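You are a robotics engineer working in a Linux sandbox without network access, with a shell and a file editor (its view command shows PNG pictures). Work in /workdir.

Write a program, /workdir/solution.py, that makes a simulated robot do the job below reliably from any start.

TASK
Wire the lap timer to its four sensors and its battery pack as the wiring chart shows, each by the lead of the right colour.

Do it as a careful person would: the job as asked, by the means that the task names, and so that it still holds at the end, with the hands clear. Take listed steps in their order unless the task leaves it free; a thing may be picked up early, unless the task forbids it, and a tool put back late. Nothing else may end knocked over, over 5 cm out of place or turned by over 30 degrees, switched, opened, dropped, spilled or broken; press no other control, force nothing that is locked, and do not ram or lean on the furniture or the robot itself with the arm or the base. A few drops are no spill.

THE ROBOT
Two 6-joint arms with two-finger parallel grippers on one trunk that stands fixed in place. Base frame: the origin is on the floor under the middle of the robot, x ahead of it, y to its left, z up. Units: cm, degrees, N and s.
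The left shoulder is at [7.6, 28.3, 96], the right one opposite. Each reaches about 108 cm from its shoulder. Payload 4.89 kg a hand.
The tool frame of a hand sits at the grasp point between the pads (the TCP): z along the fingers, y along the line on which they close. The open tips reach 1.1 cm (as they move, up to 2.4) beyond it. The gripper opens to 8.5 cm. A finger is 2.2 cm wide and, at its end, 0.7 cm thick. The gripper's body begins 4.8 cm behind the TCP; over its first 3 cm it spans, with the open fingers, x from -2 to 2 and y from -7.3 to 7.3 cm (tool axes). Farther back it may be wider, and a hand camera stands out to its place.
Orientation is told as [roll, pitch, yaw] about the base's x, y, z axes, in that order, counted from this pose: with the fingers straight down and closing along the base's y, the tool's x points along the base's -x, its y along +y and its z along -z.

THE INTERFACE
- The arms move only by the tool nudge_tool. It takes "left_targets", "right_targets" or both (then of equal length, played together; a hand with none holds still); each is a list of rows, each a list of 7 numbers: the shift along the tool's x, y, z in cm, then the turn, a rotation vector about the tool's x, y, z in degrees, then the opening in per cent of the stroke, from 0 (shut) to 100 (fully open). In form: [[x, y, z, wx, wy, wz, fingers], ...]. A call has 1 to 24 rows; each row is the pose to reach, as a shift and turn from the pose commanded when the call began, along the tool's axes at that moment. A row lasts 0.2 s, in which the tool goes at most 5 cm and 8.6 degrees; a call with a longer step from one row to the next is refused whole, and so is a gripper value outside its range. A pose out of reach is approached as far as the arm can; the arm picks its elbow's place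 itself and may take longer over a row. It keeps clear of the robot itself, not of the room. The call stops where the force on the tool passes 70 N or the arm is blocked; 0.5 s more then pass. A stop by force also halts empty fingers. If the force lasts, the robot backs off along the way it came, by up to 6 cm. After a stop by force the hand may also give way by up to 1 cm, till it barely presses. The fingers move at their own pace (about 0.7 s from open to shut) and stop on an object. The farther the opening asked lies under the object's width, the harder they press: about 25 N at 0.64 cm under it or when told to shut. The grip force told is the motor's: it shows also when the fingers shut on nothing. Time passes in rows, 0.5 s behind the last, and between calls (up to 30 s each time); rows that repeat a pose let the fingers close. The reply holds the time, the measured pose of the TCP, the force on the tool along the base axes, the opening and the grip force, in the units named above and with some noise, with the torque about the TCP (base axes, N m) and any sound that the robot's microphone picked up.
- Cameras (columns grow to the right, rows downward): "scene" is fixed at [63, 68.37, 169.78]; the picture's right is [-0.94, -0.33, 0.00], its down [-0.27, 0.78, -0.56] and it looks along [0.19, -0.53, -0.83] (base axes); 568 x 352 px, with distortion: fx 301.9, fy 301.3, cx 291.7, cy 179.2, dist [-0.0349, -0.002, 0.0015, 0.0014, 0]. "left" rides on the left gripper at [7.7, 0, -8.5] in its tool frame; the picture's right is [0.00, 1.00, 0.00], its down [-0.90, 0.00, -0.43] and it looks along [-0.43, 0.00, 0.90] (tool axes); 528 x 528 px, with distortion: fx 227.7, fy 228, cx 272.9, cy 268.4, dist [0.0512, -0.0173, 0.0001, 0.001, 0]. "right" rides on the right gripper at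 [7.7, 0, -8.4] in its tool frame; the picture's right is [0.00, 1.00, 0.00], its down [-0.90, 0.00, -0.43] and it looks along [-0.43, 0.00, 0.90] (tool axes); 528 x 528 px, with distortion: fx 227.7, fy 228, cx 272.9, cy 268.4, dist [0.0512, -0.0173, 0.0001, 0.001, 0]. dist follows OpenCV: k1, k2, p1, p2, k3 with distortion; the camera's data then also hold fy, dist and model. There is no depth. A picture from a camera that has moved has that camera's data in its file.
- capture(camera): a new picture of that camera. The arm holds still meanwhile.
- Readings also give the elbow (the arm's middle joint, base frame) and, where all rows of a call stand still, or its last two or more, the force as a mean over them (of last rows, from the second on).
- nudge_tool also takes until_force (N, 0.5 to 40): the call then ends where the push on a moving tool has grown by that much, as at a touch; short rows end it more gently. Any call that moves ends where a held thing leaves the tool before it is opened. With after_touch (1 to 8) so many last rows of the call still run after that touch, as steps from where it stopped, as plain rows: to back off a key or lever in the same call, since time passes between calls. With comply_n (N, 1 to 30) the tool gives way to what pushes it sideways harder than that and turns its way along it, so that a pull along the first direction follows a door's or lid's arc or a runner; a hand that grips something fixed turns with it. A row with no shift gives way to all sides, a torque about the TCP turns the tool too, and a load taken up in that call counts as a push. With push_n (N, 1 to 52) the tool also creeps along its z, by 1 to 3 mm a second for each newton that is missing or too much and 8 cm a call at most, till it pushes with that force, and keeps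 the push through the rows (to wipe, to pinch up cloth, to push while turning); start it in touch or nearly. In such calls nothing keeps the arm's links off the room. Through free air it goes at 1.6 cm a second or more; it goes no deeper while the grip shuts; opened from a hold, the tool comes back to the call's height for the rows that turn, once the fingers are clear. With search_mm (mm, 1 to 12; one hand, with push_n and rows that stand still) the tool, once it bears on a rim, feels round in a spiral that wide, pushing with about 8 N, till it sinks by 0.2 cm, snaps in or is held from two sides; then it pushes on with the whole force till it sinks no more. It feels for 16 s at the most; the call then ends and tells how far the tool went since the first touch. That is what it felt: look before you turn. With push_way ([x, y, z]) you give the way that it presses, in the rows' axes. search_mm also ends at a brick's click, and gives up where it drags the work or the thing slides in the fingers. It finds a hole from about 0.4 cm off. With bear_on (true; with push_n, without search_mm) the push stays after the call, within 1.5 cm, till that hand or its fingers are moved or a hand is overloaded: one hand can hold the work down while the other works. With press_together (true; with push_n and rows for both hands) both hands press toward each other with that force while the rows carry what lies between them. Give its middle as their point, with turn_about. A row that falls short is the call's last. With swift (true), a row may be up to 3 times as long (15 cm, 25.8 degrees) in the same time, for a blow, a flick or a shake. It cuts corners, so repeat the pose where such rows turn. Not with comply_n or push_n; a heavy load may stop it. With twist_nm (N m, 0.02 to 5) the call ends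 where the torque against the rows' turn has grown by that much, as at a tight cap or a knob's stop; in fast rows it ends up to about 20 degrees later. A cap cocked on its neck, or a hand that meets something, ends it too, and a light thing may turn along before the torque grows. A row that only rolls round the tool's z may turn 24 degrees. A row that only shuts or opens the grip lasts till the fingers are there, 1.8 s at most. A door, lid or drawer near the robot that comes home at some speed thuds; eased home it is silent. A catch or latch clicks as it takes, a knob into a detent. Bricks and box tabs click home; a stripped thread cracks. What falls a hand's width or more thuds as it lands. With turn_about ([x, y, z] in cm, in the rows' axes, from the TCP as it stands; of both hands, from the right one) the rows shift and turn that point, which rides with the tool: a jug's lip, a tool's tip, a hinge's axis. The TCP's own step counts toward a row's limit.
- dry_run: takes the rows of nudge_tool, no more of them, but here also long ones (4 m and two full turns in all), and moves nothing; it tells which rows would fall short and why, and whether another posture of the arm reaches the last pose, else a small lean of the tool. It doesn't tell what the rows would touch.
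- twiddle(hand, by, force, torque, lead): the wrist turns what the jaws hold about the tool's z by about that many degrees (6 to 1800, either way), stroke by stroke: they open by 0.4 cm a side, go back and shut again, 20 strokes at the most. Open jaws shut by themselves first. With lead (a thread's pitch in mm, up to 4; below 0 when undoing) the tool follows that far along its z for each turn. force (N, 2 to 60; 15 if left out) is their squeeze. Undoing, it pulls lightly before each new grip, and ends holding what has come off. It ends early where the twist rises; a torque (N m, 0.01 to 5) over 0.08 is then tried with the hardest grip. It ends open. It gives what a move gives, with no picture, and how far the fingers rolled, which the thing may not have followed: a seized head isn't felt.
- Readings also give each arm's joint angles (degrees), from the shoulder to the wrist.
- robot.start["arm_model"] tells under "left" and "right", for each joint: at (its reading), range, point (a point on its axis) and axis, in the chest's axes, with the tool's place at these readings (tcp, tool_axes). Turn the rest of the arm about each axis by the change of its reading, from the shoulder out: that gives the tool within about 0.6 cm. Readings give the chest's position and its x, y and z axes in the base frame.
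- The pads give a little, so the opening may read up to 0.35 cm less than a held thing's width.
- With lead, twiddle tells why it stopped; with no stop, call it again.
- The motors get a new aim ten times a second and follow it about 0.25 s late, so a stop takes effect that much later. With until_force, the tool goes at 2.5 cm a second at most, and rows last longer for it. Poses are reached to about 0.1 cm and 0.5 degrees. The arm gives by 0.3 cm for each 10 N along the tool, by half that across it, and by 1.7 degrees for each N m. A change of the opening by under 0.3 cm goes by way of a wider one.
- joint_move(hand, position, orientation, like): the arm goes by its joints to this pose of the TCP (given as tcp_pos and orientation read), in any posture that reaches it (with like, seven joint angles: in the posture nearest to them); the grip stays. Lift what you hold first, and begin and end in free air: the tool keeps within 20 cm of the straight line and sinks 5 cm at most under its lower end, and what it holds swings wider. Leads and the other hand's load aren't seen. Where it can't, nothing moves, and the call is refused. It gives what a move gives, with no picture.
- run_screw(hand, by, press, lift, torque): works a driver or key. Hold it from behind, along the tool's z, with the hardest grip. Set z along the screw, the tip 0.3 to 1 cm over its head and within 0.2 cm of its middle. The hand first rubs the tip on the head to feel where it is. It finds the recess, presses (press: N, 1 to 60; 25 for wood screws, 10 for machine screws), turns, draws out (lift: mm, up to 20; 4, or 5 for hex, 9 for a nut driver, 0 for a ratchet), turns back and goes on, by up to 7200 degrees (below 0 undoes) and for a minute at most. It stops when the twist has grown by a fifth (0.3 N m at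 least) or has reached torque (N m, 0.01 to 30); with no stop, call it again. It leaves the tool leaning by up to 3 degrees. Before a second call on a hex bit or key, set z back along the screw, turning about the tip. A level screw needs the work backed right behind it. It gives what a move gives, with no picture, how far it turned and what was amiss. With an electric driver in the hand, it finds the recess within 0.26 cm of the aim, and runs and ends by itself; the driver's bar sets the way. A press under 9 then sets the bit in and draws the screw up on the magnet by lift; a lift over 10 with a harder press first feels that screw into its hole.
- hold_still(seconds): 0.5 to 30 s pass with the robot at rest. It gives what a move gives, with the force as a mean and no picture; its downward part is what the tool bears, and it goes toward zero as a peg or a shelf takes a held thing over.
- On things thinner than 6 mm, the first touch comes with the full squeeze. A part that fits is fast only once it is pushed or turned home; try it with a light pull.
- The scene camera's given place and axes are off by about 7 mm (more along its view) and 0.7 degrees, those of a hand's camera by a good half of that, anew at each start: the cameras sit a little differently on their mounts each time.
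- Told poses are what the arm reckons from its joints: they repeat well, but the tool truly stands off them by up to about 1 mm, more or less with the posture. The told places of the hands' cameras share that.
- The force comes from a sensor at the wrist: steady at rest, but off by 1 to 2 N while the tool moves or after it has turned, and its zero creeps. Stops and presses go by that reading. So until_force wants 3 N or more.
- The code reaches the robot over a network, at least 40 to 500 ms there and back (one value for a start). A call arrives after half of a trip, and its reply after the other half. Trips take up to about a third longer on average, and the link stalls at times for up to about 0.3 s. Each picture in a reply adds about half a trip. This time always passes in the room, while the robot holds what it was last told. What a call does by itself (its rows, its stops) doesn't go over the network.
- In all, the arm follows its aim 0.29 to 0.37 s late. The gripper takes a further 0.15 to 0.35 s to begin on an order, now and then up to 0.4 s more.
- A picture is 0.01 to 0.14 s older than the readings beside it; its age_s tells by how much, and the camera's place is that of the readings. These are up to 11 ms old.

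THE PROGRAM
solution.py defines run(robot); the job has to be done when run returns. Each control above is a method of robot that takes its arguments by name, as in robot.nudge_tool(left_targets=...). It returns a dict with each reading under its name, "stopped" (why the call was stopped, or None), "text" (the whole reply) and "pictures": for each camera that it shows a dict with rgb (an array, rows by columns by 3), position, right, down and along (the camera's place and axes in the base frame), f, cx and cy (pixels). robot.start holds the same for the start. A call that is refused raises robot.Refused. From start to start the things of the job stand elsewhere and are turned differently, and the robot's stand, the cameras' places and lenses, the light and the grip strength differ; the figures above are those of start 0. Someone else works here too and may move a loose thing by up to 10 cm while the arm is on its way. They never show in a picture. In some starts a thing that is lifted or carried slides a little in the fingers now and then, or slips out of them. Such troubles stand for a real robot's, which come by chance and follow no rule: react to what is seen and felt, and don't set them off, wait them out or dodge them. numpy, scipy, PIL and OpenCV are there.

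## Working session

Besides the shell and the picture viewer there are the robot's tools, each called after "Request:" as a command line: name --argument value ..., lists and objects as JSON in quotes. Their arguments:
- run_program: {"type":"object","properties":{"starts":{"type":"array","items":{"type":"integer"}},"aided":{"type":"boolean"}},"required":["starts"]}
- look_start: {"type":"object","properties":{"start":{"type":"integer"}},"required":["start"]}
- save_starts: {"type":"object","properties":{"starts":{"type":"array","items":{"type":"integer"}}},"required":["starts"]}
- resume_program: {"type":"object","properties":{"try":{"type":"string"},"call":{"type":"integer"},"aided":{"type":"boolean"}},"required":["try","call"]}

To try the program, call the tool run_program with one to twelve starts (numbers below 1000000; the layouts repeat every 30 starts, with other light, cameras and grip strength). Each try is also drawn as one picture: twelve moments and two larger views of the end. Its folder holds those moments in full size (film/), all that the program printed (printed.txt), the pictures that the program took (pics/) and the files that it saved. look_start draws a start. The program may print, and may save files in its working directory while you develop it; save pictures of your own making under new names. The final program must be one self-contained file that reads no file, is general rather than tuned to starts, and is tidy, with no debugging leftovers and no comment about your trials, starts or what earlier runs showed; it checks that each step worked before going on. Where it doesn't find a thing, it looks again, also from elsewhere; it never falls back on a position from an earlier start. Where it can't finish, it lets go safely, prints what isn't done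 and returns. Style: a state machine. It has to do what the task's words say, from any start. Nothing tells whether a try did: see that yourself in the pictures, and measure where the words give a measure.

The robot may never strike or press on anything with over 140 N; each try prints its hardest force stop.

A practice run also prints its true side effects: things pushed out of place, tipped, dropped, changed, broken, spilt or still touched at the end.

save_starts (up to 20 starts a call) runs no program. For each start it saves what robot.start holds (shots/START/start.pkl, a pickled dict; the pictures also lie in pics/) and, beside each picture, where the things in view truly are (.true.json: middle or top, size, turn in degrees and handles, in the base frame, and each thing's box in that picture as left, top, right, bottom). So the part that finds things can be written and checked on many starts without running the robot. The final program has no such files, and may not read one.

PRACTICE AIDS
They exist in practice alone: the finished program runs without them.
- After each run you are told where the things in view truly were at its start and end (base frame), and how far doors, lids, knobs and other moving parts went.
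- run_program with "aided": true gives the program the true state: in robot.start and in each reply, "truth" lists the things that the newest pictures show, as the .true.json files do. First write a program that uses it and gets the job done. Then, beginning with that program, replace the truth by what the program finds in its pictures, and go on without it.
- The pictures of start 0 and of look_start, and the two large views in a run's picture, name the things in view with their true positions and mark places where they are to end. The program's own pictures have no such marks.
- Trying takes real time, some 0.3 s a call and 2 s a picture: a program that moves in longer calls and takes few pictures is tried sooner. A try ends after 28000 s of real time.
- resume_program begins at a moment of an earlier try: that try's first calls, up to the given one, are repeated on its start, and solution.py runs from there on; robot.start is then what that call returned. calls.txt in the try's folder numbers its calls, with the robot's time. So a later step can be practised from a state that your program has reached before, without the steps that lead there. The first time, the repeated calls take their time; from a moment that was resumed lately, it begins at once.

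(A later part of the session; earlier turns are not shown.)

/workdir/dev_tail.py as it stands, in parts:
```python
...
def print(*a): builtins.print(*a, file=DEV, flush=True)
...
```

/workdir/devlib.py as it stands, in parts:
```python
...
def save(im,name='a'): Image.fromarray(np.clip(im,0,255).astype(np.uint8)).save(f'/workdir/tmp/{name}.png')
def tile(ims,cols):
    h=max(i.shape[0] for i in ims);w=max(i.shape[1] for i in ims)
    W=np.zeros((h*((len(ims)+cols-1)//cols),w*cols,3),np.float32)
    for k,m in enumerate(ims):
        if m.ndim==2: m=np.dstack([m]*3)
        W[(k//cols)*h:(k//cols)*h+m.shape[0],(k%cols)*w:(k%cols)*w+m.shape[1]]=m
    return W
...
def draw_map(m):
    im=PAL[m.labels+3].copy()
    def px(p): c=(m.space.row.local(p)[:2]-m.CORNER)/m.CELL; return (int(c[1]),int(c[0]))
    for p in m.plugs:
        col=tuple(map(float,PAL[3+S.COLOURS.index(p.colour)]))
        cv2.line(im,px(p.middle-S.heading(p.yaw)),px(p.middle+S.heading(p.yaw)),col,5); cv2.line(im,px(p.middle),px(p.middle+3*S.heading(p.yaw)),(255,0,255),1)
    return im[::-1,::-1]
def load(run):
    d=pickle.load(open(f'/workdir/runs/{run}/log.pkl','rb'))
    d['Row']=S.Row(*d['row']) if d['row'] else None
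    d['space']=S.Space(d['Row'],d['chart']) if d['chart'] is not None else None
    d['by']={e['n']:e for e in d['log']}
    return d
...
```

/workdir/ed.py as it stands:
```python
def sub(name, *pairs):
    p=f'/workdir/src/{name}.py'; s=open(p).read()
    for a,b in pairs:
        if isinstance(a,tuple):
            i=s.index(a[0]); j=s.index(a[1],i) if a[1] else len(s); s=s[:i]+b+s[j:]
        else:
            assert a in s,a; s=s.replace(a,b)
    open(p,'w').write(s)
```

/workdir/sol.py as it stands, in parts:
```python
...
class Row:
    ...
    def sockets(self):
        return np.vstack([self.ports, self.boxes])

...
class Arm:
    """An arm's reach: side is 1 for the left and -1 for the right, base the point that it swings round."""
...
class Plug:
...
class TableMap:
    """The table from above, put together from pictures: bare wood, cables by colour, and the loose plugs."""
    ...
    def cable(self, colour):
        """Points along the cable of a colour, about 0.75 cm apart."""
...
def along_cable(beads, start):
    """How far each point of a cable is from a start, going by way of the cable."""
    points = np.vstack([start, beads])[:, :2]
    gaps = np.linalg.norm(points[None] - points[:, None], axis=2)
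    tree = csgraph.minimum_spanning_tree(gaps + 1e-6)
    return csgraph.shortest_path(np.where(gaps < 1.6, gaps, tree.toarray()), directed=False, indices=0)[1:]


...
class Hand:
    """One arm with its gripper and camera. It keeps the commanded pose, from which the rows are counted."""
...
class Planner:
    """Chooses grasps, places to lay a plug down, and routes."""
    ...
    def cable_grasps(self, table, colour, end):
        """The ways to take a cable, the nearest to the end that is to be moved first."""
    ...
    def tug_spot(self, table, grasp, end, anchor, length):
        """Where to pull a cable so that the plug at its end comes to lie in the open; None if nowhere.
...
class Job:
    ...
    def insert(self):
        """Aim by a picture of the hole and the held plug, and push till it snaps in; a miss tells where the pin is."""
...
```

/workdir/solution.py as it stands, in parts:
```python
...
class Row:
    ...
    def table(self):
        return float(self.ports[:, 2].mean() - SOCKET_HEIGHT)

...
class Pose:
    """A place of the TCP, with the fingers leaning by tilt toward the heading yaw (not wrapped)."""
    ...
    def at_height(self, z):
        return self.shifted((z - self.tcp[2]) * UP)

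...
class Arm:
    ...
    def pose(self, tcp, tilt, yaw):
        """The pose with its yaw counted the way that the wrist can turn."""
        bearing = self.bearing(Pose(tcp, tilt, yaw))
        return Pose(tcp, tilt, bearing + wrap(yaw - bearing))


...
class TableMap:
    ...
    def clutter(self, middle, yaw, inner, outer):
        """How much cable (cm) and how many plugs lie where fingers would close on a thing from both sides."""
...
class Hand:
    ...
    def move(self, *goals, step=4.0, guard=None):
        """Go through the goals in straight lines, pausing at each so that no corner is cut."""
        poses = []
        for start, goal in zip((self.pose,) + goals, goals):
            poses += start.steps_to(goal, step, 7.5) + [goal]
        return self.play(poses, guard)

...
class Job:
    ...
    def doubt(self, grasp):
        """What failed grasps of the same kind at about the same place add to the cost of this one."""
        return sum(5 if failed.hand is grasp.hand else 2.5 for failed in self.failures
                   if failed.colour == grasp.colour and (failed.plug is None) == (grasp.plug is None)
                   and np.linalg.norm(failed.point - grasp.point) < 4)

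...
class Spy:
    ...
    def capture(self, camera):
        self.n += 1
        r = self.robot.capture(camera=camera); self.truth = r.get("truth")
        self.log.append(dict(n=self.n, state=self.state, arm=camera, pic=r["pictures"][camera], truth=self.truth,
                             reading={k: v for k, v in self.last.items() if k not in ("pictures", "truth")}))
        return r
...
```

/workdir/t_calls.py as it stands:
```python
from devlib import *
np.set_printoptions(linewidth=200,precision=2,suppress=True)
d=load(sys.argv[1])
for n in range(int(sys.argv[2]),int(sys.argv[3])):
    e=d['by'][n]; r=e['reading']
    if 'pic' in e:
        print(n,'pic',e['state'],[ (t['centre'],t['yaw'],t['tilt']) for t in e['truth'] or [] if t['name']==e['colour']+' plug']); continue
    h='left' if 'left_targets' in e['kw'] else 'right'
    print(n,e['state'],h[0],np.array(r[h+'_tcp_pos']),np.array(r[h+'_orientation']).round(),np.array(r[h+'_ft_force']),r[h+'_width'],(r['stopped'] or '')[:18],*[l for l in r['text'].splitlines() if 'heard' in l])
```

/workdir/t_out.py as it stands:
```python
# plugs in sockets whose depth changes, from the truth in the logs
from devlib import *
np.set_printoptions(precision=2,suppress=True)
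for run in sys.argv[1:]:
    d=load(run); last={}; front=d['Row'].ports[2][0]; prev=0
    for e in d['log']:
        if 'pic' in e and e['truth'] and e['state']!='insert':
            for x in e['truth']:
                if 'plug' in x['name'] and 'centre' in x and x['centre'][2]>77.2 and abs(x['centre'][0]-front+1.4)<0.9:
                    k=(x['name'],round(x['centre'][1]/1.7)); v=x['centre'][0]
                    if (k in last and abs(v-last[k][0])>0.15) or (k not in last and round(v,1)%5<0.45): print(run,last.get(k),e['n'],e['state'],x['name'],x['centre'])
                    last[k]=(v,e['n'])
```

Request:
run_program --starts '[3,10,16,323,29,26]' --aided true

```text
start 3: the program ran to its end; ended at 1323 s after 485 calls; force stops 0; side effects: none; picture: runs/034_start3/film.png
truly, at the start (base frame, cm): blue lead middle [85.4, -49.0, 74.3]; blue plug middle [94.3, -38.2, 74.7], turned -51.0 degrees; blue plug middle [97.9, -42.7, 74.7], turned -51.0 degrees; red lead middle [83.0, 33.5, 74.3]; red plug middle [96.9, 31.4, 74.7], turned -110.0 degrees; red plug middle [94.8, 26.0, 74.7], turned -110.0 degrees; white lead middle [95.9, 44.5, 74.5]; white plug middle [105.5, 54.1, 74.7], turned -54.0 degrees; white plug middle [108.9, 49.4, 74.7], turned -54.0 degrees; green lead middle [84.8, 47.2, 74.3]; green plug middle [98.7, 49.3, 74.7], turned -93.0 degrees; green plug middle [98.3, 43.5, 74.7], turned -93.0 degrees; yellow lead middle [84.3, -28.3, 74.3]; yellow plug middle [98.6, -27.6, 74.7], turned -106.0 degrees; yellow plug middle [97.0, -33.2, 74.7], turned -106.0 degrees
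truly, at the end (base frame, cm): blue lead middle [78.2, 8.5, 76.4]; blue plug middle [85.6, 23.0, 77.6], turned -89.0 degrees; blue plug middle [85.6, 10.8, 77.6], turned -90.0 degrees; red lead middle [76.7, -0.8, 76.3]; red plug middle [85.6, 7.4, 77.6], turned -90.0 degrees; red plug middle [85.6, -9.5, 77.6], turned -90.0 degrees; white lead middle [74.3, 10.4, 75.7]; white plug middle [85.6, 4.0, 77.6], turned 90.0 degrees; white plug middle [85.6, 16.5, 77.6], turned -90.0 degrees; green lead middle [76.6, -6.9, 76.3]; green plug middle [85.6, -22.4, 77.6], turned -92.0 degrees; green plug middle [85.6, 0.6, 77.6], turned -89.0 degrees; yellow lead middle [77.5, -5.1, 76.4]; yellow plug middle [85.6, -2.8, 77.6], turned -90.0 degrees; yellow plug middle [85.6, -16.0, 77.6], turned -91.0 degrees
{'red': 2, 'green': 5, 'blue': 6, 'yellow': 3, 'white': 2} 10

start 10: the program ran to its end; ended at 1369 s after 459 calls; force stops 0; side effects: none; picture: runs/034_start10/film.png
truly, at the start (base frame, cm): blue lead middle [96.2, -42.8, 74.3]; blue plug middle [108.3, -35.9, 74.7], turned -72.0 degrees; blue plug middle [110.1, -41.4, 74.7], turned -72.0 degrees; red lead middle [85.3, 17.7, 74.3]; red plug middle [97.6, 19.1, 74.7], turned -74.0 degrees; red plug middle [99.2, 13.5, 74.7], turned -74.0 degrees; white lead middle [77.1, 34.2, 74.3]; white plug middle [87.2, 43.9, 74.7], turned -58.0 degrees; white plug middle [90.3, 38.9, 74.7], turned -58.0 degrees; green lead middle [91.2, 22.2, 74.3]; green plug middle [104.8, 24.8, 74.7], turned -93.0 degrees; green plug middle [104.5, 18.9, 74.7], turned -93.0 degrees; yellow lead middle [86.0, -37.7, 74.3]; yellow plug middle [97.3, -28.6, 74.7], turned -81.0 degrees; yellow plug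 middle [98.3, -34.3, 74.7], turned -81.0 degrees
truly, at the end (base frame, cm): blue lead middle [69.2, 6.3, 76.2]; blue plug middle [80.6, 13.0, 77.6], turned -90.0 degrees; blue plug middle [80.6, 0.8, 77.6], turned -90.0 degrees; red lead middle [68.8, -10.1, 76.4]; red plug middle [80.6, -2.6, 77.5], turned -89.0 degrees; red plug middle [80.6, -19.5, 77.6], turned 90.0 degrees; white lead middle [68.3, -0.3, 75.6]; white plug middle [80.6, -6.0, 77.6], turned -91.0 degrees; white plug middle [80.6, 6.5, 77.6], turned -90.0 degrees; green lead middle [71.0, -20.9, 76.0]; green plug middle [80.6, -9.4, 77.6], turned -89.0 degrees; green plug middle [80.6, -32.5, 77.6], turned 90.0 degrees; yellow lead middle [68.7, -18.1, 76.3]; yellow plug middle [80.6, -26.0, 77.6], turned -90.0 degrees; yellow plug middle [80.6, -12.8, 77.6], turned 90.0 degrees
{'red': 4, 'green': 2, 'blue': 3, 'yellow': 3, 'white': 5} 10

start 16: the program ran to its end; ended at 1335 s after 483 calls; force stops 0; side effects: none; picture: runs/034_start16/film.png
truly, at the start (base frame, cm): blue lead middle [73.5, -46.4, 74.3]; blue plug middle [87.1, -43.2, 74.7], turned -89.0 degrees; blue plug middle [87.3, -49.0, 74.7], turned -89.0 degrees; red lead middle [79.5, 22.5, 74.3]; red plug middle [90.8, 29.4, 74.7], turned -58.0 degrees; red plug middle [93.8, 24.5, 74.7], turned -58.0 degrees; white lead middle [86.2, 50.0, 74.3]; white plug middle [99.8, 53.3, 74.7], turned -88.0 degrees; white plug middle [100.0, 47.5, 74.7], turned -88.0 degrees; green lead middle [92.2, 41.8, 74.3]; green plug middle [106.2, 41.5, 74.7], turned -103.0 degrees; green plug middle [104.9, 35.8, 74.7], turned -103.0 degrees; yellow lead middle [93.7, -30.0, 74.3]; yellow plug middle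 [106.8, -23.8, 74.7], turned -96.0 degrees; yellow plug middle [106.2, -29.6, 74.7], turned -96.0 degrees
truly, at the end (base frame, cm): blue lead middle [68.3, 11.3, 75.6]; blue plug middle [80.6, 5.8, 77.6], turned -90.0 degrees; blue plug middle [80.6, 18.0, 77.5], turned -90.0 degrees; red lead middle [69.0, -6.4, 75.6]; red plug middle [80.5, 2.4, 77.5], turned -89.0 degrees; red plug middle [80.6, -14.5, 77.6], turned 90.0 degrees; white lead middle [68.2, 6.1, 75.8]; white plug middle [80.6, -1.0, 77.6], turned -91.0 degrees; white plug middle [80.6, 11.5, 77.6], turned -90.0 degrees; green lead middle [70.3, -15.0, 76.0]; green plug middle [80.6, -27.5, 77.6], turned -90.0 degrees; green plug middle [80.6, -4.4, 77.7], turned -90.0 degrees; yellow lead middle [69.2, -15.1, 76.5]; yellow plug middle [80.6, -7.8, 77.5], turned -90.0 degrees; yellow plug middle [80.6, -21.0, 77.6], turned -90.0 degrees
{'red': 2, 'green': 4, 'blue': 3, 'yellow': 3, 'white': 6} 10

start 323: the program ran to its end; ended at 1643 s after 588 calls; force stops 0; side effects: none; picture: runs/034_start323/film.png
truly, at the start (base frame, cm): blue lead middle [97.8, -48.4, 74.3]; blue plug middle [111.6, -46.3, 74.7], turned -93.0 degrees; blue plug middle [111.3, -52.0, 74.7], turned -93.0 degrees; red lead middle [81.9, 17.8, 74.3]; red plug middle [94.0, 22.6, 74.7], turned -66.0 degrees; red plug middle [96.4, 17.3, 74.7], turned -66.0 degrees; white lead middle [98.0, 30.0, 74.3]; white plug middle [109.3, 36.3, 74.7], turned -73.0 degrees; white plug middle [111.0, 30.7, 74.7], turned -73.0 degrees; green lead middle [77.1, 36.7, 74.3]; green plug middle [90.8, 33.7, 74.7], turned -114.0 degrees; green plug middle [88.4, 28.4, 74.7], turned -114.0 degrees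; yellow lead middle [80.3, -36.7, 74.3]; yellow plug middle [94.8, -36.9, 74.7], turned -127.0 degrees; yellow plug middle [91.3, -41.6, 74.7], turned -127.0 degrees
truly, at the end (base frame, cm): blue lead middle [68.4, 7.9, 76.5]; blue plug middle [80.6, 13.0, 77.6], turned 91.0 degrees; blue plug middle [80.6, 0.8, 77.6], turned -90.0 degrees; red lead middle [68.9, -10.9, 77.2]; red plug middle [80.6, -2.6, 77.6], turned -90.0 degrees; red plug middle [80.6, -19.5, 77.6], turned 90.0 degrees; white lead middle [69.2, -1.7, 76.3]; white plug middle [80.6, 6.5, 77.6], turned -89.0 degrees; white plug middle [80.6, -6.0, 77.6], turned 90.0 degrees; green lead middle [71.5, -20.9, 76.7]; green plug middle [80.6, -32.5, 77.6], turned -90.0 degrees; green plug middle [80.4, -9.4, 77.7], turned -90.0 degrees; yellow lead middle [79.4, -15.3, 81.6]; yellow plug middle [80.5, -25.9, 77.6], turned -93.0 degrees; yellow plug middle [80.3, -12.8, 77.6], turned 93.0 degrees
{'red': 2, 'green': 3, 'blue': 4, 'yellow': 9, 'white': 3} 10

start 29: the program ran to its end; ended at 2652 s after 907 calls; force stops 0; side effects: none; picture: runs/034_start29/film.png
truly, at the start (base frame, cm): blue lead middle [86.4, -46.1, 74.3]; blue plug middle [100.0, -42.9, 74.7], turned -89.0 degrees; red lead middle [87.1, 28.7, 74.3]; red plug middle [100.9, 26.1, 74.7], turned -113.0 degrees; red plug middle [98.6, 20.7, 74.7], turned -113.0 degrees; white lead middle [90.5, 47.2, 74.3]; white plug middle [104.3, 49.8, 74.7], turned -92.0 degrees; white plug middle [104.1, 44.0, 74.7], turned -92.0 degrees; green lead middle [76.2, 26.8, 74.3]; green plug middle [88.4, 33.8, 74.7], turned -70.0 degrees; green plug middle [90.1, 28.2, 74.7], turned -71.0 degrees; yellow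 lead middle [82.4, -33.2, 74.3]; yellow plug middle [93.5, -24.5, 74.7], turned -95.0 degrees; yellow plug middle [93.0, -30.3, 74.7], turned -95.0 degrees
truly, at the end (base frame, cm): blue lead middle [68.3, 8.9, 75.9]; blue plug middle [80.6, 18.0, 77.6], turned 89.0 degrees; blue plug middle [80.6, 5.8, 77.6], turned -90.0 degrees; red lead middle [68.7, -2.7, 77.9]; red plug middle [80.6, 2.4, 77.6], turned 91.0 degrees; red plug middle [80.6, -14.5, 77.6], turned 90.0 degrees; white lead middle [68.3, 5.4, 75.4]; white plug middle [80.6, -1.0, 77.6], turned -90.0 degrees; white plug middle [80.6, 11.4, 77.5], turned -89.0 degrees; green lead middle [64.6, -1.6, 73.6]; green plug middle [80.6, -4.4, 77.6], turned -90.0 degrees; yellow lead middle [69.4, -11.7, 77.1]; yellow plug middle [80.6, -7.8, 77.6], turned 90.0 degrees; yellow plug middle [80.6, -21.0, 77.5], turned -90.0 degrees
{'red': 7, 'green': 27, 'blue': 8, 'yellow': 3, 'white': 3} 9

start 26: the program ran to its end; ended at 1356 s after 464 calls; force stops 0; side effects: none; picture: runs/034_start26/film.png
truly, at the start (base frame, cm): blue lead middle [92.0, -49.3, 74.3]; blue plug middle [102.4, -39.9, 74.7], turned -60.0 degrees; blue plug middle [105.3, -45.0, 74.7], turned -60.0 degrees; red lead middle [82.9, 31.5, 74.3]; red plug middle [96.6, 28.6, 74.7], turned -113.0 degrees; red plug middle [94.2, 23.3, 74.7], turned -113.0 degrees; white lead middle [94.6, 50.2, 74.3]; white plug middle [108.6, 50.4, 74.7], turned -101.0 degrees; white plug middle [107.5, 44.7, 74.7], turned -101.0 degrees; green lead middle [89.5, 35.6, 74.4]; green plug middle [100.5, 44.3, 74.7], turned -64.0 degrees; green plug middle [103.1, 39.2, 74.7], turned -64.0 degrees; yellow lead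 middle [81.1, -27.5, 74.3]; yellow plug middle [95.3, -25.1, 74.7], turned -118.0 degrees; yellow plug middle [92.6, -30.2, 74.7], turned -118.0 degrees
truly, at the end (base frame, cm): blue lead middle [70.6, 21.5, 75.6]; blue plug middle [80.6, 23.0, 77.6], turned -90.0 degrees; blue plug middle [80.6, 10.8, 77.6], turned -90.0 degrees; red lead middle [69.1, -1.2, 75.5]; red plug middle [80.6, 7.4, 77.6], turned 90.0 degrees; red plug middle [80.6, -9.5, 77.6], turned -89.0 degrees; white lead middle [68.3, 11.2, 75.5]; white plug middle [80.6, 4.0, 77.6], turned -90.0 degrees; white plug middle [80.6, 16.5, 77.6], turned -90.0 degrees; green lead middle [70.7, -8.7, 76.1]; green plug middle [80.6, -22.5, 77.6], turned -90.0 degrees; green plug middle [80.6, 0.6, 77.6], turned -90.0 degrees; yellow lead middle [70.2, -9.4, 76.3]; yellow plug middle [80.6, -16.0, 77.6], turned -90.0 degrees; yellow plug middle [80.6, -2.8, 77.6], turned 90.0 degrees
{'red': 4, 'green': 4, 'blue': 4, 'yellow': 3, 'white': 2} 10
```

```bash
cd /workdir; f() { grep -vE "home \{|push \{.*ok': 1|snap|press_home stopped" runs/$1/dev.txt | sed -E "s/array\(|[()']|wall=[0-9]+|back False|stopped in row [0-9]+|the commanded pose.*//g; s/ +/ /g" | grep -v picked | cut -c1-130; }; f 034_start29 | grep -A2 -E "green" | grep -vE "^--|^[0-9]+ t=.* (red|blue|white|yellow) " | head -75; python3 t_out.py 034_start323; f 034_start323 | tail -32
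```

```text
{blue: 0, 5, red: 1, 7, white: 2, 6, green: 3, 9, yellow: 4, 8} [82.06 -1.07 77.57] [115.04 6.93 74.12 -0.49] [5, 4]
34 t=68 green left, plug, [90.05, 28.29], tilt 20 yaw 17 cost 0.9, 3, None
60 t=174 green right, plug, [70.63, 29.27], tilt 20 yaw 48 cost 0.5, 9, None
 95 DROP at [ 82. 28. 117.]
green lead: a plug has come out
572 t=1742 green right, cable 8 drop 20, [62.61, -6.08], tilt 0 yaw -0 back True cost 7.0, None, [ 73.97, -35.55], 90
green lead: its hanging end was not brought up
 594 fetched {w: 8.47, calls: 22.0}
614 t=1875 green right, cable 8 drop 20, [62.55, -6.06], tilt 0 yaw -0 back True cost 7.0, None, [ 73.97, -35.55], 90
green lead: its hanging end was not brought up
 636 fetched {w: 8.47, calls: 22.0}
656 t=2008 green right, cable 8 drop 20, [62.6 , -6.12], tilt 0 yaw -0 back True cost 7.0, None, [ 73.97, -35.55], 90
green lead: its hanging end was not brought up
 678 fetched {w: 8.51, calls: 22.0}
698 t=2142 green None
716 t=2186 green right, cable 17 drop 0, [68.84, -7.04], tilt 0 yaw 17 back True cost 7.0, None, [72.55, -4.05], 107
green lead: the fingers did not get down beside it
741 t=2244 green None
759 t=2287 green None
777 t=2330 green None
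795 t=2373 green None
813 t=2416 green None
831 t=2459 green None
Not done: the green leads.
end 907 t=2652 {red: 7, green: 27, blue: 8, yellow: 3, white: 3}
034_start323 (80.6, 460) 472 survey green plug [80.4, -9.5, 77.7]
034_start323 None 510 survey yellow plug [80.4, -12.8, 77.5]
147 t=426 white left, plug, [71.14, 41.83], tilt 20 yaw 83 cost 0.0, 2, None
174 t=500 red left, plug, [93.65, 22.6 ], tilt 15 yaw 22 cost 0.2, 1, None
200 t=603 red left, plug, [73.32, 33.68], tilt 25 yaw 55 cost 0.2, 7, None
225 t=676 yellow right, plug, [ 91.19, -41.64], tilt 0 yaw -33 cost 4.0, None, [ 76.51, -44.99], 0
yellow lead: it is not where it was seen
 234 FORCED TUG
234 t=694 yellow right, cable 5 drop 0, [ 90.54, -34.51], tilt 15 yaw 145 back True cost 7.0, None, [ 76.45, -43.23], 145
256 t=757 yellow right, plug, [ 85.13, -45.11], tilt 20 yaw 82 back True cost 4.0, None, [ 77.55, -45.73], 135
287 t=864 yellow right, plug, [ 76.77, -43.36], tilt 20 yaw -13 cost 0.0, 8, None
313 t=960 yellow right, plug, [ 73.75, -40.1 ], tilt 15 yaw -123 cost 0.2, 4, None
 338 survey [heard: pop]
 342 FORCED TUG
342 t=1026 blue right, cable 11 drop 0, [100.31, -45.65], tilt 30 yaw -4 cost 7.0, None, [ 76.54, -55.47], -4
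 362 FORCED TUG
362 t=1086 blue right, cable 9 drop 0, [ 82.79, -55.62], tilt 0 yaw 35 cost 7.0, None, [ 76.8 , -50.99], 35
382 t=1136 blue right, plug, [ 83.71, -45.9 ], tilt 20 yaw 38 cost 0.0, 0, None
409 t=1234 blue right, plug, [ 70.39, -34.09], tilt 20 yaw -80 cost 0.0, 5, None
yellow lead: a plug has come out
448 t=1330 yellow right, plug, [76.27, -9.99], tilt 20 yaw 19 cost 0.9, 4, None
yellow lead: it is not where it was seen
457 t=1347 yellow left, plug, [ 76.42, -10.01], tilt 20 yaw 17 cost 3.5, 4, None
 466 carry left hand: the force on the tool changed by as much as was asked; the c []
yellow lead: it caught on something
 467 set_aside left hand: the force on the tool changed by as much as was asked; the c []
 468 set_aside left hand: the force on the tool changed by as much as was asked; the c []
475 t=1382 yellow right, plug, [75.36, -9.48], tilt 20 yaw 26 cost 8.8, 4, None
yellow lead: the fingers shut to 0.31 cm
489 t=1410 yellow right, plug, [ 74.69, -15.6 ], tilt 20 yaw -27 cost 0.4, 4, None
yellow lead: a plug could not be pressed home again
green lead: a plug could not be pressed home again
All five leads are plugged in.
end 588 t=1643 {red: 2, green: 3, blue: 4, yellow: 9, white: 3}
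```

```bash
cd /workdir && sed -E "s/array\(|[()']|wall=[0-9]+|back False|stopped in row [0-9]+|the commanded pose.*//g; s/ +/ /g" runs/034_start29/dev.txt | sed -n 2,16p | cut -c1-130; sed -E "s/array\(|[()']|wall=[0-9]+|back False|stopped in row [0-9]+|the commanded pose.*//g; s/ +/ /g" runs/034_start323/dev.txt | awk '$1>=313 && $1<=342' | cut -c1-130; python3 t_calls.py 034_start323 329 339; python3 - <<'E'
from devlib import *
np.set_printoptions(precision=2,suppress=True,linewidth=200)
d=load('034_start29'); last=None
for e in d['log']:
    if 'pic' in e and e['truth']:
        T=[tuple(np.round(t['centre'],0)) for t in e['truth'] if t['name']=='green plug' and abs(t['centre'][1]+4.4)>0.3]
        if T and T!=last: print(e['n'],e['state'],e['colour'],np.array(T)); last=T
d2=load('034_start323')
def im(d,n):
    while 'pic' not in d['by'][n]: n+=1
    a=np.clip(np.ascontiguousarray(np.rot90(d['by'][n]['pic']['rgb'],2)).astype(np.float32)*1.3,0,255); cv2.putText(a,str(n),(5,25),0,0.8,(255,255,255),2); return cv2.resize(a,(440,440))
save(tile([im(d2,n) for n in (326,336,512,580)]+[im(d,n) for n in (72,78,562,596)],4))
E
```

```text
34 t=68 green left, plug, [90.05, 28.29], tilt 20 yaw 17 cost 0.9, 3, None
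 41 picked {w: 1.41, dz: 0.09, cost: 1.0, tilt: 20.0, pitch: 0.0}
 49 insert left hand: the force on the tool changed by as much as was asked; the [heard: snap]
 49 push {gap: -0.99, hole: [0.0, 0.03, 0.0], tilt: 0.0, ok: 1.0}
 53 home {moved: 0.05, w: 1.41, ok: 1.0}
60 t=174 green right, plug, [70.63, 29.27], tilt 20 yaw 48 cost 0.5, 9, None
 68 picked {w: 1.29, dz: 0.0, cost: 0.3, tilt: 20.0, pitch: 0.0}
 75 insert right hand: the force on the tool changed by as much as was asked; the [heard: snap]
 75 push {gap: -0.88, hole: [0.0, 0.09, 0.0], tilt: 0.0, ok: 1.0}
 79 home {moved: 0.02, w: 1.29, ok: 1.0}
86 t=257 red left, plug, [101.12, 25.89], tilt 20 yaw -18 cost 0.0, 1, None
 93 picked {w: 1.41, dz: 0.06, cost: 0.0, tilt: 20.0, pitch: 0.0}
 95 DROP at [ 82. 28. 117.]
 96 carry [heard: thud]
red lead: it slipped in the fingers
313 t=960 yellow right, plug, [ 73.75, -40.1 ], tilt 15 yaw -123 cost 0.2, 4, None
 321 picked {w: 1.33, dz: 0.08, cost: 0.5, tilt: 10.0, pitch: 0.0}
 331 insert right hand: the force on the tool changed by as much as was asked; the [heard: snap]
 331 push {gap: -1.32, hole: [-0.0, -0.03, 0.09], tilt: 2.92, ok: 1.0}
 335 home {moved: 0.03, w: 1.27, ok: 1.0}
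 338 survey [heard: pop]
 342 FORCED TUG
342 t=1026 blue right, cable 11 drop 0, [100.31, -45.65], tilt 30 yaw -4 cost 7.0, None, [ 76.54, -55.47], -4
329 pic insert [([80.6, -26.0, 77.6], -91.0, 91), ([76.2, -12.8, 77.1], -78.0, 85)]
330 insert r [ 77.97 -12.79  79.71] [  0. -13.   0.] [0.3 0.3 0. ] 1.27 
331 insert r [ 79.99 -12.8   79.68] [ -0. -12.   0.] [-1.1 -0.1  0. ] 1.27 stopped in row 18  heard: snap
332 seat r [ 79.98 -12.8   79.68] [ -0. -12.   0.] [-0.1  0.1 -0.3] 2.2 
333 seat r [ 79.69 -12.82  79.68] [ -0. -12.   0.] [ 0.1 -0.1 -0.5] 2.2 
334 seat r [ 79.68 -12.82  79.67] [ -0. -12.   0.] [-0.3 -0.4 -0.4] 1.27 
335 seat r [ 79.72 -12.8   79.67] [ -0. -12.   0.] [-0.8  0.1  0.3] 1.27 stopped in row 5 (
336 let_go r [ 79.71 -12.81  79.66] [  0. -12.  -0.] [-0.2  0.2 -0.2] 2.2 
337 let_go r [ 79.72 -12.81  83.94] [  0. -12.   0.] [-0.2  0.  -0.6] 2.2 
338 survey r [74.75 -9.13 97.96] [ 0. -1.  0.] [0.  0.2 0.2] 8.53  heard: pop
4 calibrate None [[88. 34. 75.]
 [90. 28. 75.]]
47 insert green [[71. 29. 75.]]
73 insert green [[ 77. -28.  77.]]
83 survey green [[ 81. -28.  78.]]
206 survey blue [[ 80. -27.  78.]]
445 survey blue [[ 76. -24.  75.]]
460 insert blue [[60.  1. 61.]]
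509 insert red [[60.  3. 61.]]
```

View /workdir/tmp/a.png

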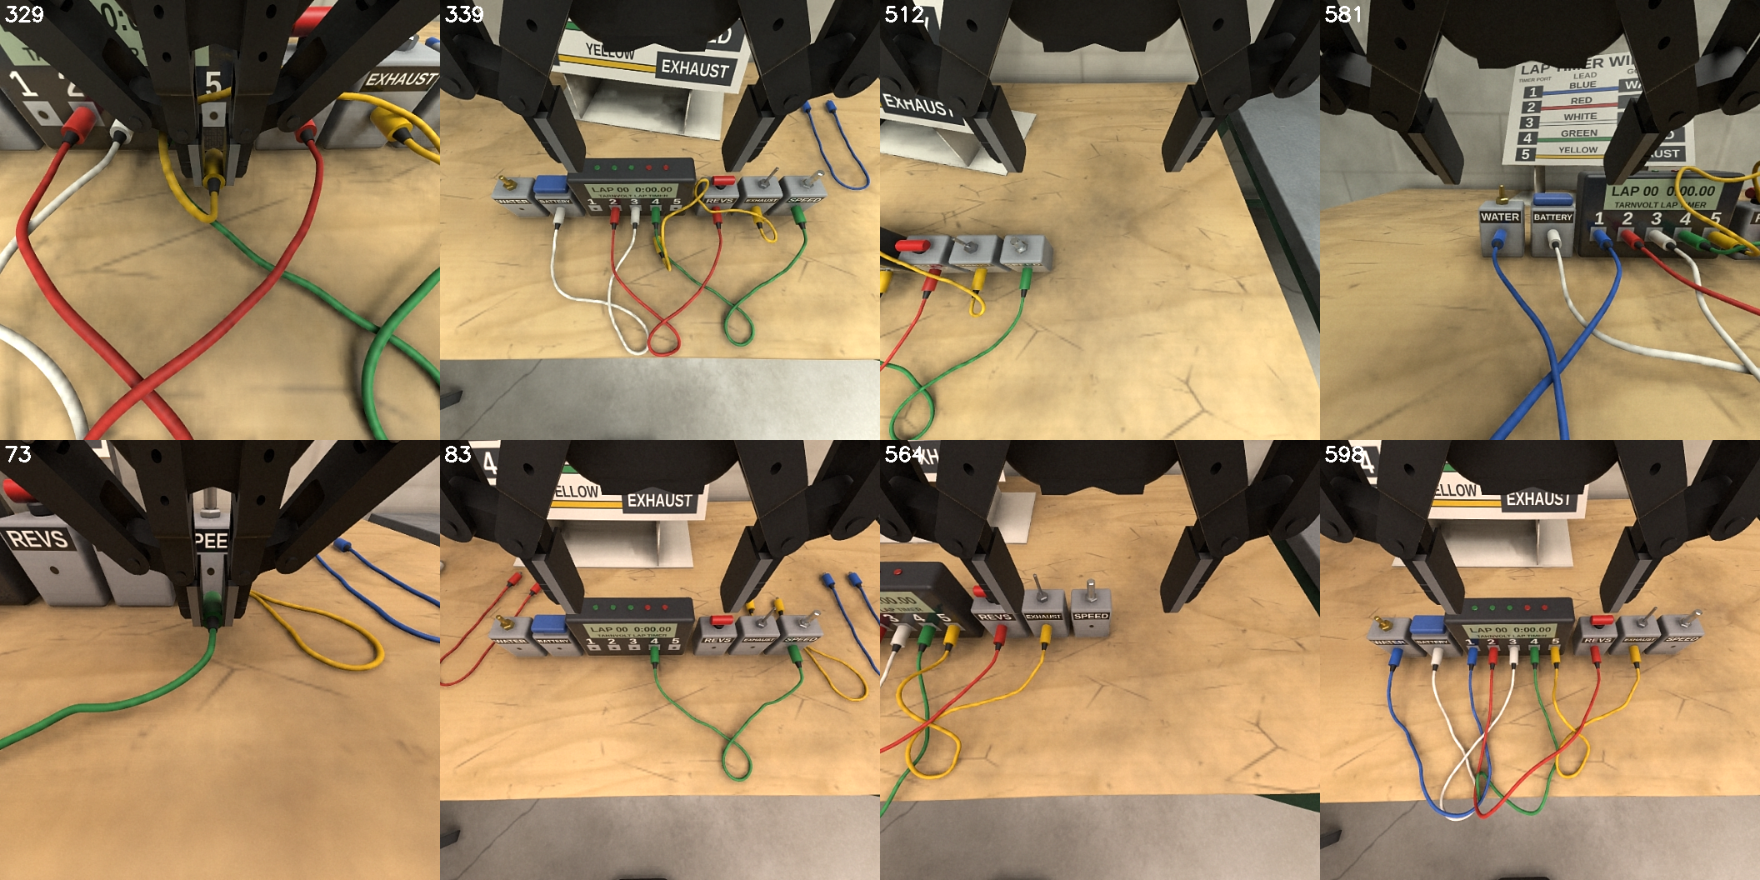

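```bash
cd /workdir && python3 t_calls.py 034_start323 535 560 | cut -c1-130; cat > tmp/t29.py <<'E'
import sys; sys.path.insert(0,'/workdir')
from devlib import *
np.set_printoptions(precision=1,suppress=True,linewidth=200)
d=load('034_start29'); sp=d['space']; sp.plugged={i:'x' for i in range(9)}
class H:
    def __init__(s,side): s.arm=S.Arm(side,np.array([7.6,28.3*side,96.])); s.name=side
import pickle
st=pickle.load(open('shots/29/start.pkl','rb'))
class R: start=st
hands=[S.Hand(R,n) for n in S.HANDS]; pl=S.Planner(sp,hands)
for n,labels,plugs in d['maps']:
    if n in (698,759):
        m=S.TableMap(sp); m.labels=labels.astype(int); m.plugs=[S.Plug(*p) for p in plugs]
        anchor=sp.row.sockets[3]; beads=m.cable('green'); L=S.along_cable(beads,anchor); end=beads[L.argmax()]
        print(n,[(p.colour,p.middle) for p in m.plugs],len(beads),L.max(),end)
        for g in pl.cable_grasps(m,'green',end):
            s=pl.tug_spot(m,g,end,anchor,min(48,L.max()+4)); print(g.point,round(g.trail),s and s.tcp)
        last=m
im=np.ascontiguousarray(draw_map(last)[150:280,230:450]); save(cv2.resize(im,None,fx=4,fy=4,interpolation=cv2.INTER_NEAREST))
E
python3 tmp/t29.py
```

```text
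535 press_home r [ 78.87 -19.63  79.55] [ -0. -20.  -0.] [-2.1 -3.7  1.4] 1.33 
536 press_home r [ 78.91 -19.61  79.58] [ -0. -20.  -0.] [-3.6 -3.6  3. ] 1.33 stopped in row 5 (
537 press_home r [ 78.92 -19.51  79.53] [  0. -20.   0.] [-0.8 -1.4  1.3] 2.23 
538 press_home r [ 78.89 -19.5   83.94] [  0. -20.   0.] [-0.3 -0.6  0.3] 2.2 
539 press_home r [ 78.84 -12.65  84.38] [  0. -21.   0.] [-0.1 -0.3  0.8] 2.36 
540 press_home r [ 78.85 -12.64  79.44] [  0. -20.   0.] [-0.7 -1.2  0.2] 2.39 
541 press_home r [ 78.69 -12.86  79.49] [ -0. -20.   0.] [-7.4 -7.8  2.2] 1.33 
542 press_home r [ 80.25 -12.85  79.56] [ -0. -20.   0.] [-21.9  -8.9   4.8] 1.27 
543 press_home r [ 80.19 -12.9   79.57] [ -0. -20.   0.] [-0.2  0.3  0.3] 2.2 
544 press_home r [ 80.31 -12.62  83.42] [  0. -19.   0.] [-13.4   1.2  -7.2] 2.2 
545 press_home r [79.4  -9.42 85.05] [ -0. -21.   0.] [0.  0.  0.2] 2.33 
546 press_home r [79.5  -9.48 80.05] [ -0. -21.   0.] [0.3 0.8 0.2] 2.33 
547 press_home r [79.51 -9.49 80.06] [ -0. -21.   0.] [0.2 0.4 0.3] 2.33 
548 press_home r [79.52 -9.48 83.92] [ -0. -21.   0.] [ 0.   0.3 -0.3] 2.33 
549 press_home r [78.9  -5.97 84.47] [  0. -20.   0.] [0.2 0.5 0.2] 2.33 
550 press_home r [78.88 -5.98 79.45] [  0. -20.   0.] [-0.1 -0.4 -0.7] 2.33 
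551 press_home r [78.89 -6.01 79.47] [  0. -20.  -0.] [-2.6 -3.   0.4] 1.27 
552 press_home r [78.9  -6.   79.46] [  0. -20.   0.] [-1.4 -0.4  0.1] 1.27 stopped in row 6 (
553 press_home r [78.97 -5.93 79.45] [  0. -20.   0.] [-0.1  0.7 -0.3] 2.2 
554 press_home r [78.92 -6.01 84.03] [  0. -20.   0.] [ 0.2 -0.1 -1.3] 2.23 
555 press_home r [78.95 -2.56 84.52] [  0. -20.   0.] [-0.1  0.3  0.1] 2.45 
556 press_home r [78.97 -2.57 79.53] [  0. -20.   0.] [ 0.1 -0.5 -0.2] 2.45 
557 press_home r [78.92 -2.78 79.56] [ -0. -20.  -0.] [-0.9 -1.5  0.2] 1.43 stopped in row 2 (
558 press_home r [78.99 -2.78 79.47] [  0. -19.  -0.] [-1.  -2.5 -1.1] 1.49 stopped in row 6 (
559 press_home r [78.98 -2.79 79.49] [ -0. -19.  -1.] [0. 0. 0.] 2.17 
698 [] 23 30.380267479866664 [63.6  2.3 74.2]
[74.1 -5.3 74.2] 22 None
[75.  -5.1 74.2] 23 None
[75.8 -4.9 74.2] 24 None
759 [] 23 29.335960015943748 [61.8  1.5 74.2]
[75.3 -4.9 74.2] 23 None
```

View /workdir/tmp/a.png

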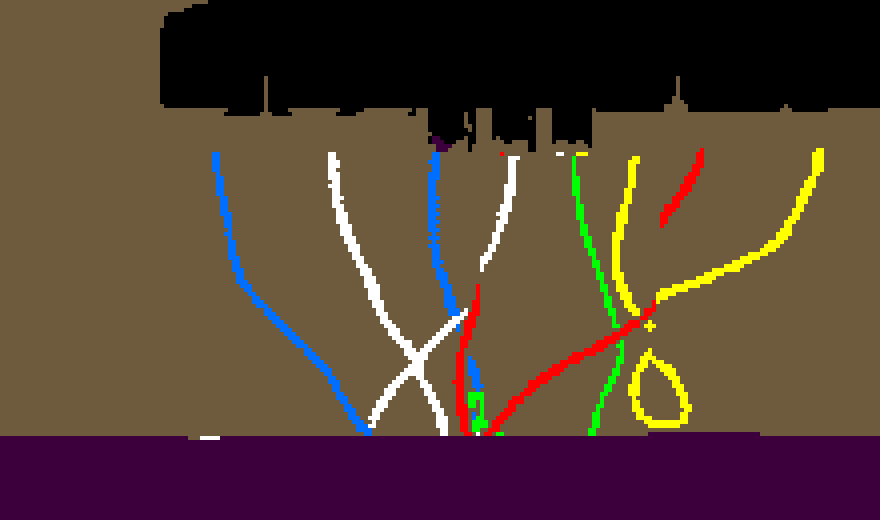

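```bash
cd /workdir && sed -n '/def cable_grasps/,/break/p' src/h_plan.py > /dev/null; python3 - <<'E'
from ed import sub
sub('h_plan',("""    def cable_grasps(self, table, colour, end):
        \"\"\"The ways to take a cable, the nearest to the end that is to be moved first.\"\"\"
""","""    def cable_grasps(self, table, colour, end, allowed):
        \"\"\"The ways to take a cable with at most the allowed clutter, the nearest to the end to be moved first.\"\"\"
"""),
("""            if table.clutter(bead, yaw, 0.7, 2.2) > 0.5:
                continue
""","""            widths = [width for width in (2.6, 1.4) if table.clutter(bead, yaw, 0.7, width / 2 + 0.9) <= allowed]
            if not widths:
                continue
"""),
("opening = 2.6 + abs(skew) / 60","opening = widths[0] + abs(skew) / 60"))
sub('i_job',("""        lying = (grasp for grasp in self.planner.cable_grasps(self.table, self.colour, end) if not self.doubt(grasp))
""","""        grasps = self.planner.cable_grasps(self.table, self.colour, end, 0.5 + self.tries[self.colour] // 8)
        lying = itertools.filterfalse(self.doubt, grasps)
"""))
E
sed -i "s/pl.cable_grasps(m,'green',end)/pl.cable_grasps(m,'green',end,0.5)/; s/round(g.trail),s and s.tcp/round(g.trail),g.opening,s and s.tcp/" tmp/t29.py; python3 tmp/t29.py | head -24
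python3 devlib.py x; cat >> solution.py <<'E'


def run(robot):
    hand = Hand(robot, "right"); hand.opening = 2.2
    def show(tag):
        print(tag, hand.reading["stopped"] and "stopped", hand.tcp, hand.reading["right_ft_force"], hand.popped)
    for z in (84, 87, 90, 93, 96):
        hand.move(hand.pose.at_height(z), step=1.5); show(z)
        if z in (84, 90, 96): robot.capture(camera="right")
    hand.opening = 8.5
    hand.move(Pose(np.array([74.75, -9.13, 97.96]), 0, 0)); show("away"); robot.capture(camera="right")
E
```

```text
698 [] 23 30.380267479866664 [63.6  2.3 74.2]
[68.8 -7.  74.2] 17 1.4 [72.6 -4.  76.4]
[69.7 -6.9 74.2] 18 1.4 [72.6 -4.  76.4]
[70.6 -6.5 74.2] 19 1.4 None
[71.6 -6.2 74.2] 20 1.4 None
[72.3 -5.9 74.2] 20 1.4 None
[73.3 -5.6 74.2] 21 1.4 None
[74.1 -5.3 74.2] 22 2.6 None
[75.  -5.1 74.2] 23 2.6 None
[75.8 -4.9 74.2] 24 2.9333333333333336 None
759 [] 23 29.335960015943748 [61.8  1.5 74.2]
[73.6 -5.3 74.2] 21 1.4 None
[74.5 -5.1 74.2] 22 1.4 None
[75.3 -4.9 74.2] 23 2.6 None
```

Request:
resume_program --try "runs/034_start323" --call 336 --aided true

```text
start 323: the program ran to its end; ended at 1029 s after 10 calls; force stops 0; side effects: none; picture: runs/035_start323/film.png
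truly, at the start (base frame, cm): blue lead middle [97.8, -48.4, 74.3]; blue plug middle [111.6, -46.3, 74.7], turned -93.0 degrees; blue plug middle [111.3, -52.0, 74.7], turned -93.0 degrees; red lead middle [81.9, 17.8, 74.3]; red plug middle [94.0, 22.6, 74.7], turned -66.0 degrees; red plug middle [96.4, 17.3, 74.7], turned -66.0 degrees; white lead middle [98.0, 30.0, 74.3]; white plug middle [109.3, 36.3, 74.7], turned -73.0 degrees; white plug middle [111.0, 30.7, 74.7], turned -73.0 degrees; green lead middle [77.1, 36.7, 74.3]; green plug middle [90.8, 33.7, 74.7], turned -114.0 degrees; green plug middle [88.4, 28.4, 74.7], turned -114.0 degrees; yellow lead middle [80.3, -36.7, 74.3]; yellow plug middle [94.8, -36.9, 74.7], turned -127.0 degrees; yellow plug middle [91.3, -41.6, 74.7], turned -127.0 degrees
truly, at the end (base frame, cm): blue lead middle [97.8, -48.4, 74.3]; blue plug middle [111.6, -46.3, 74.7], turned -93.0 degrees; blue plug middle [111.3, -52.0, 74.7], turned -93.0 degrees; red lead middle [68.8, -10.6, 76.9]; red plug middle [80.6, -2.6, 77.6], turned -90.0 degrees; red plug middle [80.6, -19.5, 77.6], turned 90.0 degrees; white lead middle [69.2, -1.8, 76.4]; white plug middle [80.6, 6.5, 77.6], turned -90.0 degrees; white plug middle [80.6, -6.0, 77.6], turned 90.0 degrees; green lead middle [70.2, -20.9, 75.5]; green plug middle [80.6, -32.5, 77.6], turned -91.0 degrees; green plug middle [80.6, -9.4, 77.6], turned -90.0 degrees; yellow lead middle [80.0, -17.8, 81.5]; yellow plug middle [80.6, -26.0, 77.6], turned -91.0 degrees; yellow plug middle [80.4, -12.8, 77.5], turned -97.0 degrees; wiring chart middle [114.9, -5.6, 92.3], turned -102.0 degrees
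84 None [ 79.74 -12.8   83.95] [-0.3, 0.0, -0.6] False
87 None [ 79.76 -12.87  86.99] [-0.7, 0.2, -0.3] False
90 None [ 79.72 -12.87  89.98] [-0.1, -0.3, -2.0] False
93 None [ 79.74 -12.84  92.96] [-0.2, 0.9, -0.3] False
96 None [ 79.69 -12.9   95.95] [0.3, 0.1, 0.0] False
away None [74.7  -9.29 97.94] [-0.2, 0.0, 0.2] False
```

```bash
cd /workdir; sed -n '/def let_go/,/^def run/p' src/i_job.py; python3 - <<'E'
from devlib import *
d=load('034_start323')
for n in (329,339): print(n,[(t['centre'],t['yaw']) for t in d['by'][n]['truth'] if t['name']=='yellow plug'])
E
ls runs/035_start323/pics | grep png
```

```text
    def let_go(self):
        """Open the fingers and lift them clear."""
        hand = self.hand
        hand.grip(max(2.2, hand.opening))
        hand.move(hand.pose.at_height(max(hand.pose.tcp[2], self.row.table + 10)), step=1.5)
        return State.SURVEY

    def inspect(self):
        """Look at each socket from the front, and take up again what is not plugged in."""
        self.inspections += 1
        sides = self.row.local(self.row.boxes)[:, 1]
        for hand, side in ((self.left, sides.max() - 4), (self.left, 0), (self.right, sides.min() + 6)):
            view = self.look_from(hand, Pose(self.row.point(-11, side, 13), 45.0, self.row.yaw))
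            self.hand = hand
            for socket in list(self.space.plugged) if view is not None else []:
                if see_hole(view, self.row, self.row.sockets[socket], 0.35) is not None:
                    print(f"{self.space.plugged.pop(socket)} lead: a plug has come out")
        if self.inspections >= self.INSPECTIONS:
            return State.FINISH
        if self.open_leads():
            return State.SURVEY
        if any(hand.popped for hand in self.hands):
            self.strained.update(self.space.plugged)
        return State.PRESS_HOME if self.strained else State.FINISH

    def press_home(self):
        """Take hold of each plug that may have been drawn at, and push it to the end of its socket."""
        sockets, self.strained = self.space.plugged.keys() & self.strained, set()
        self.left.popped = self.right.popped = False
        for socket in sorted(sockets, key=lambda socket: self.row.sockets[socket, 1]):
            colour = self.space.plugged.pop(socket)
            if not self.press(socket):
                print(f"{colour} lead: a plug could not be pressed home again")
            self.space.plugged[socket] = colour
        return State.INSPECT

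    def press(self, socket):
        hands = self.planner.by_nearness(self.row.sockets[socket])
        self.hand = hand = next((hand for hand in hands if self.planner.can_insert(hand, 20, socket)), hands[0])
        pose = self.planner.insert_pose(hand, 20, socket, -0.5)
        if not self.send(hand, pose.shifted(HOVER * UP), 2.4):
            return False
        pressed = hand.move(pose, step=0.5, guard=5.0) and self.push_home()
        self.let_go()
        return pressed

    def finish(self):
        for hand in self.hands:
            if self.planner is None:
                hand.move(self.rest_pose(hand))
            else:
                self.travel(hand, self.rest_pose(hand))
        undone = [colour for colour in COLOURS if self.wiring is None or self.open_sockets(colour)]
        print("Not done: the " + ", ".join(undone) + " lead(s)." if undone else "All five leads are plugged in.")
        return State.DONE


def run(robot):
329 [([80.6, -26.0, 77.6], -91.0), ([76.2, -12.8, 77.1], -78.0)]
339 [([80.6, -26.0, 77.6], -90.0), ([76.5, -9.9, 74.7], -73.0)]
388_right.png
391_right.png
394_right.png
396_right.png
```

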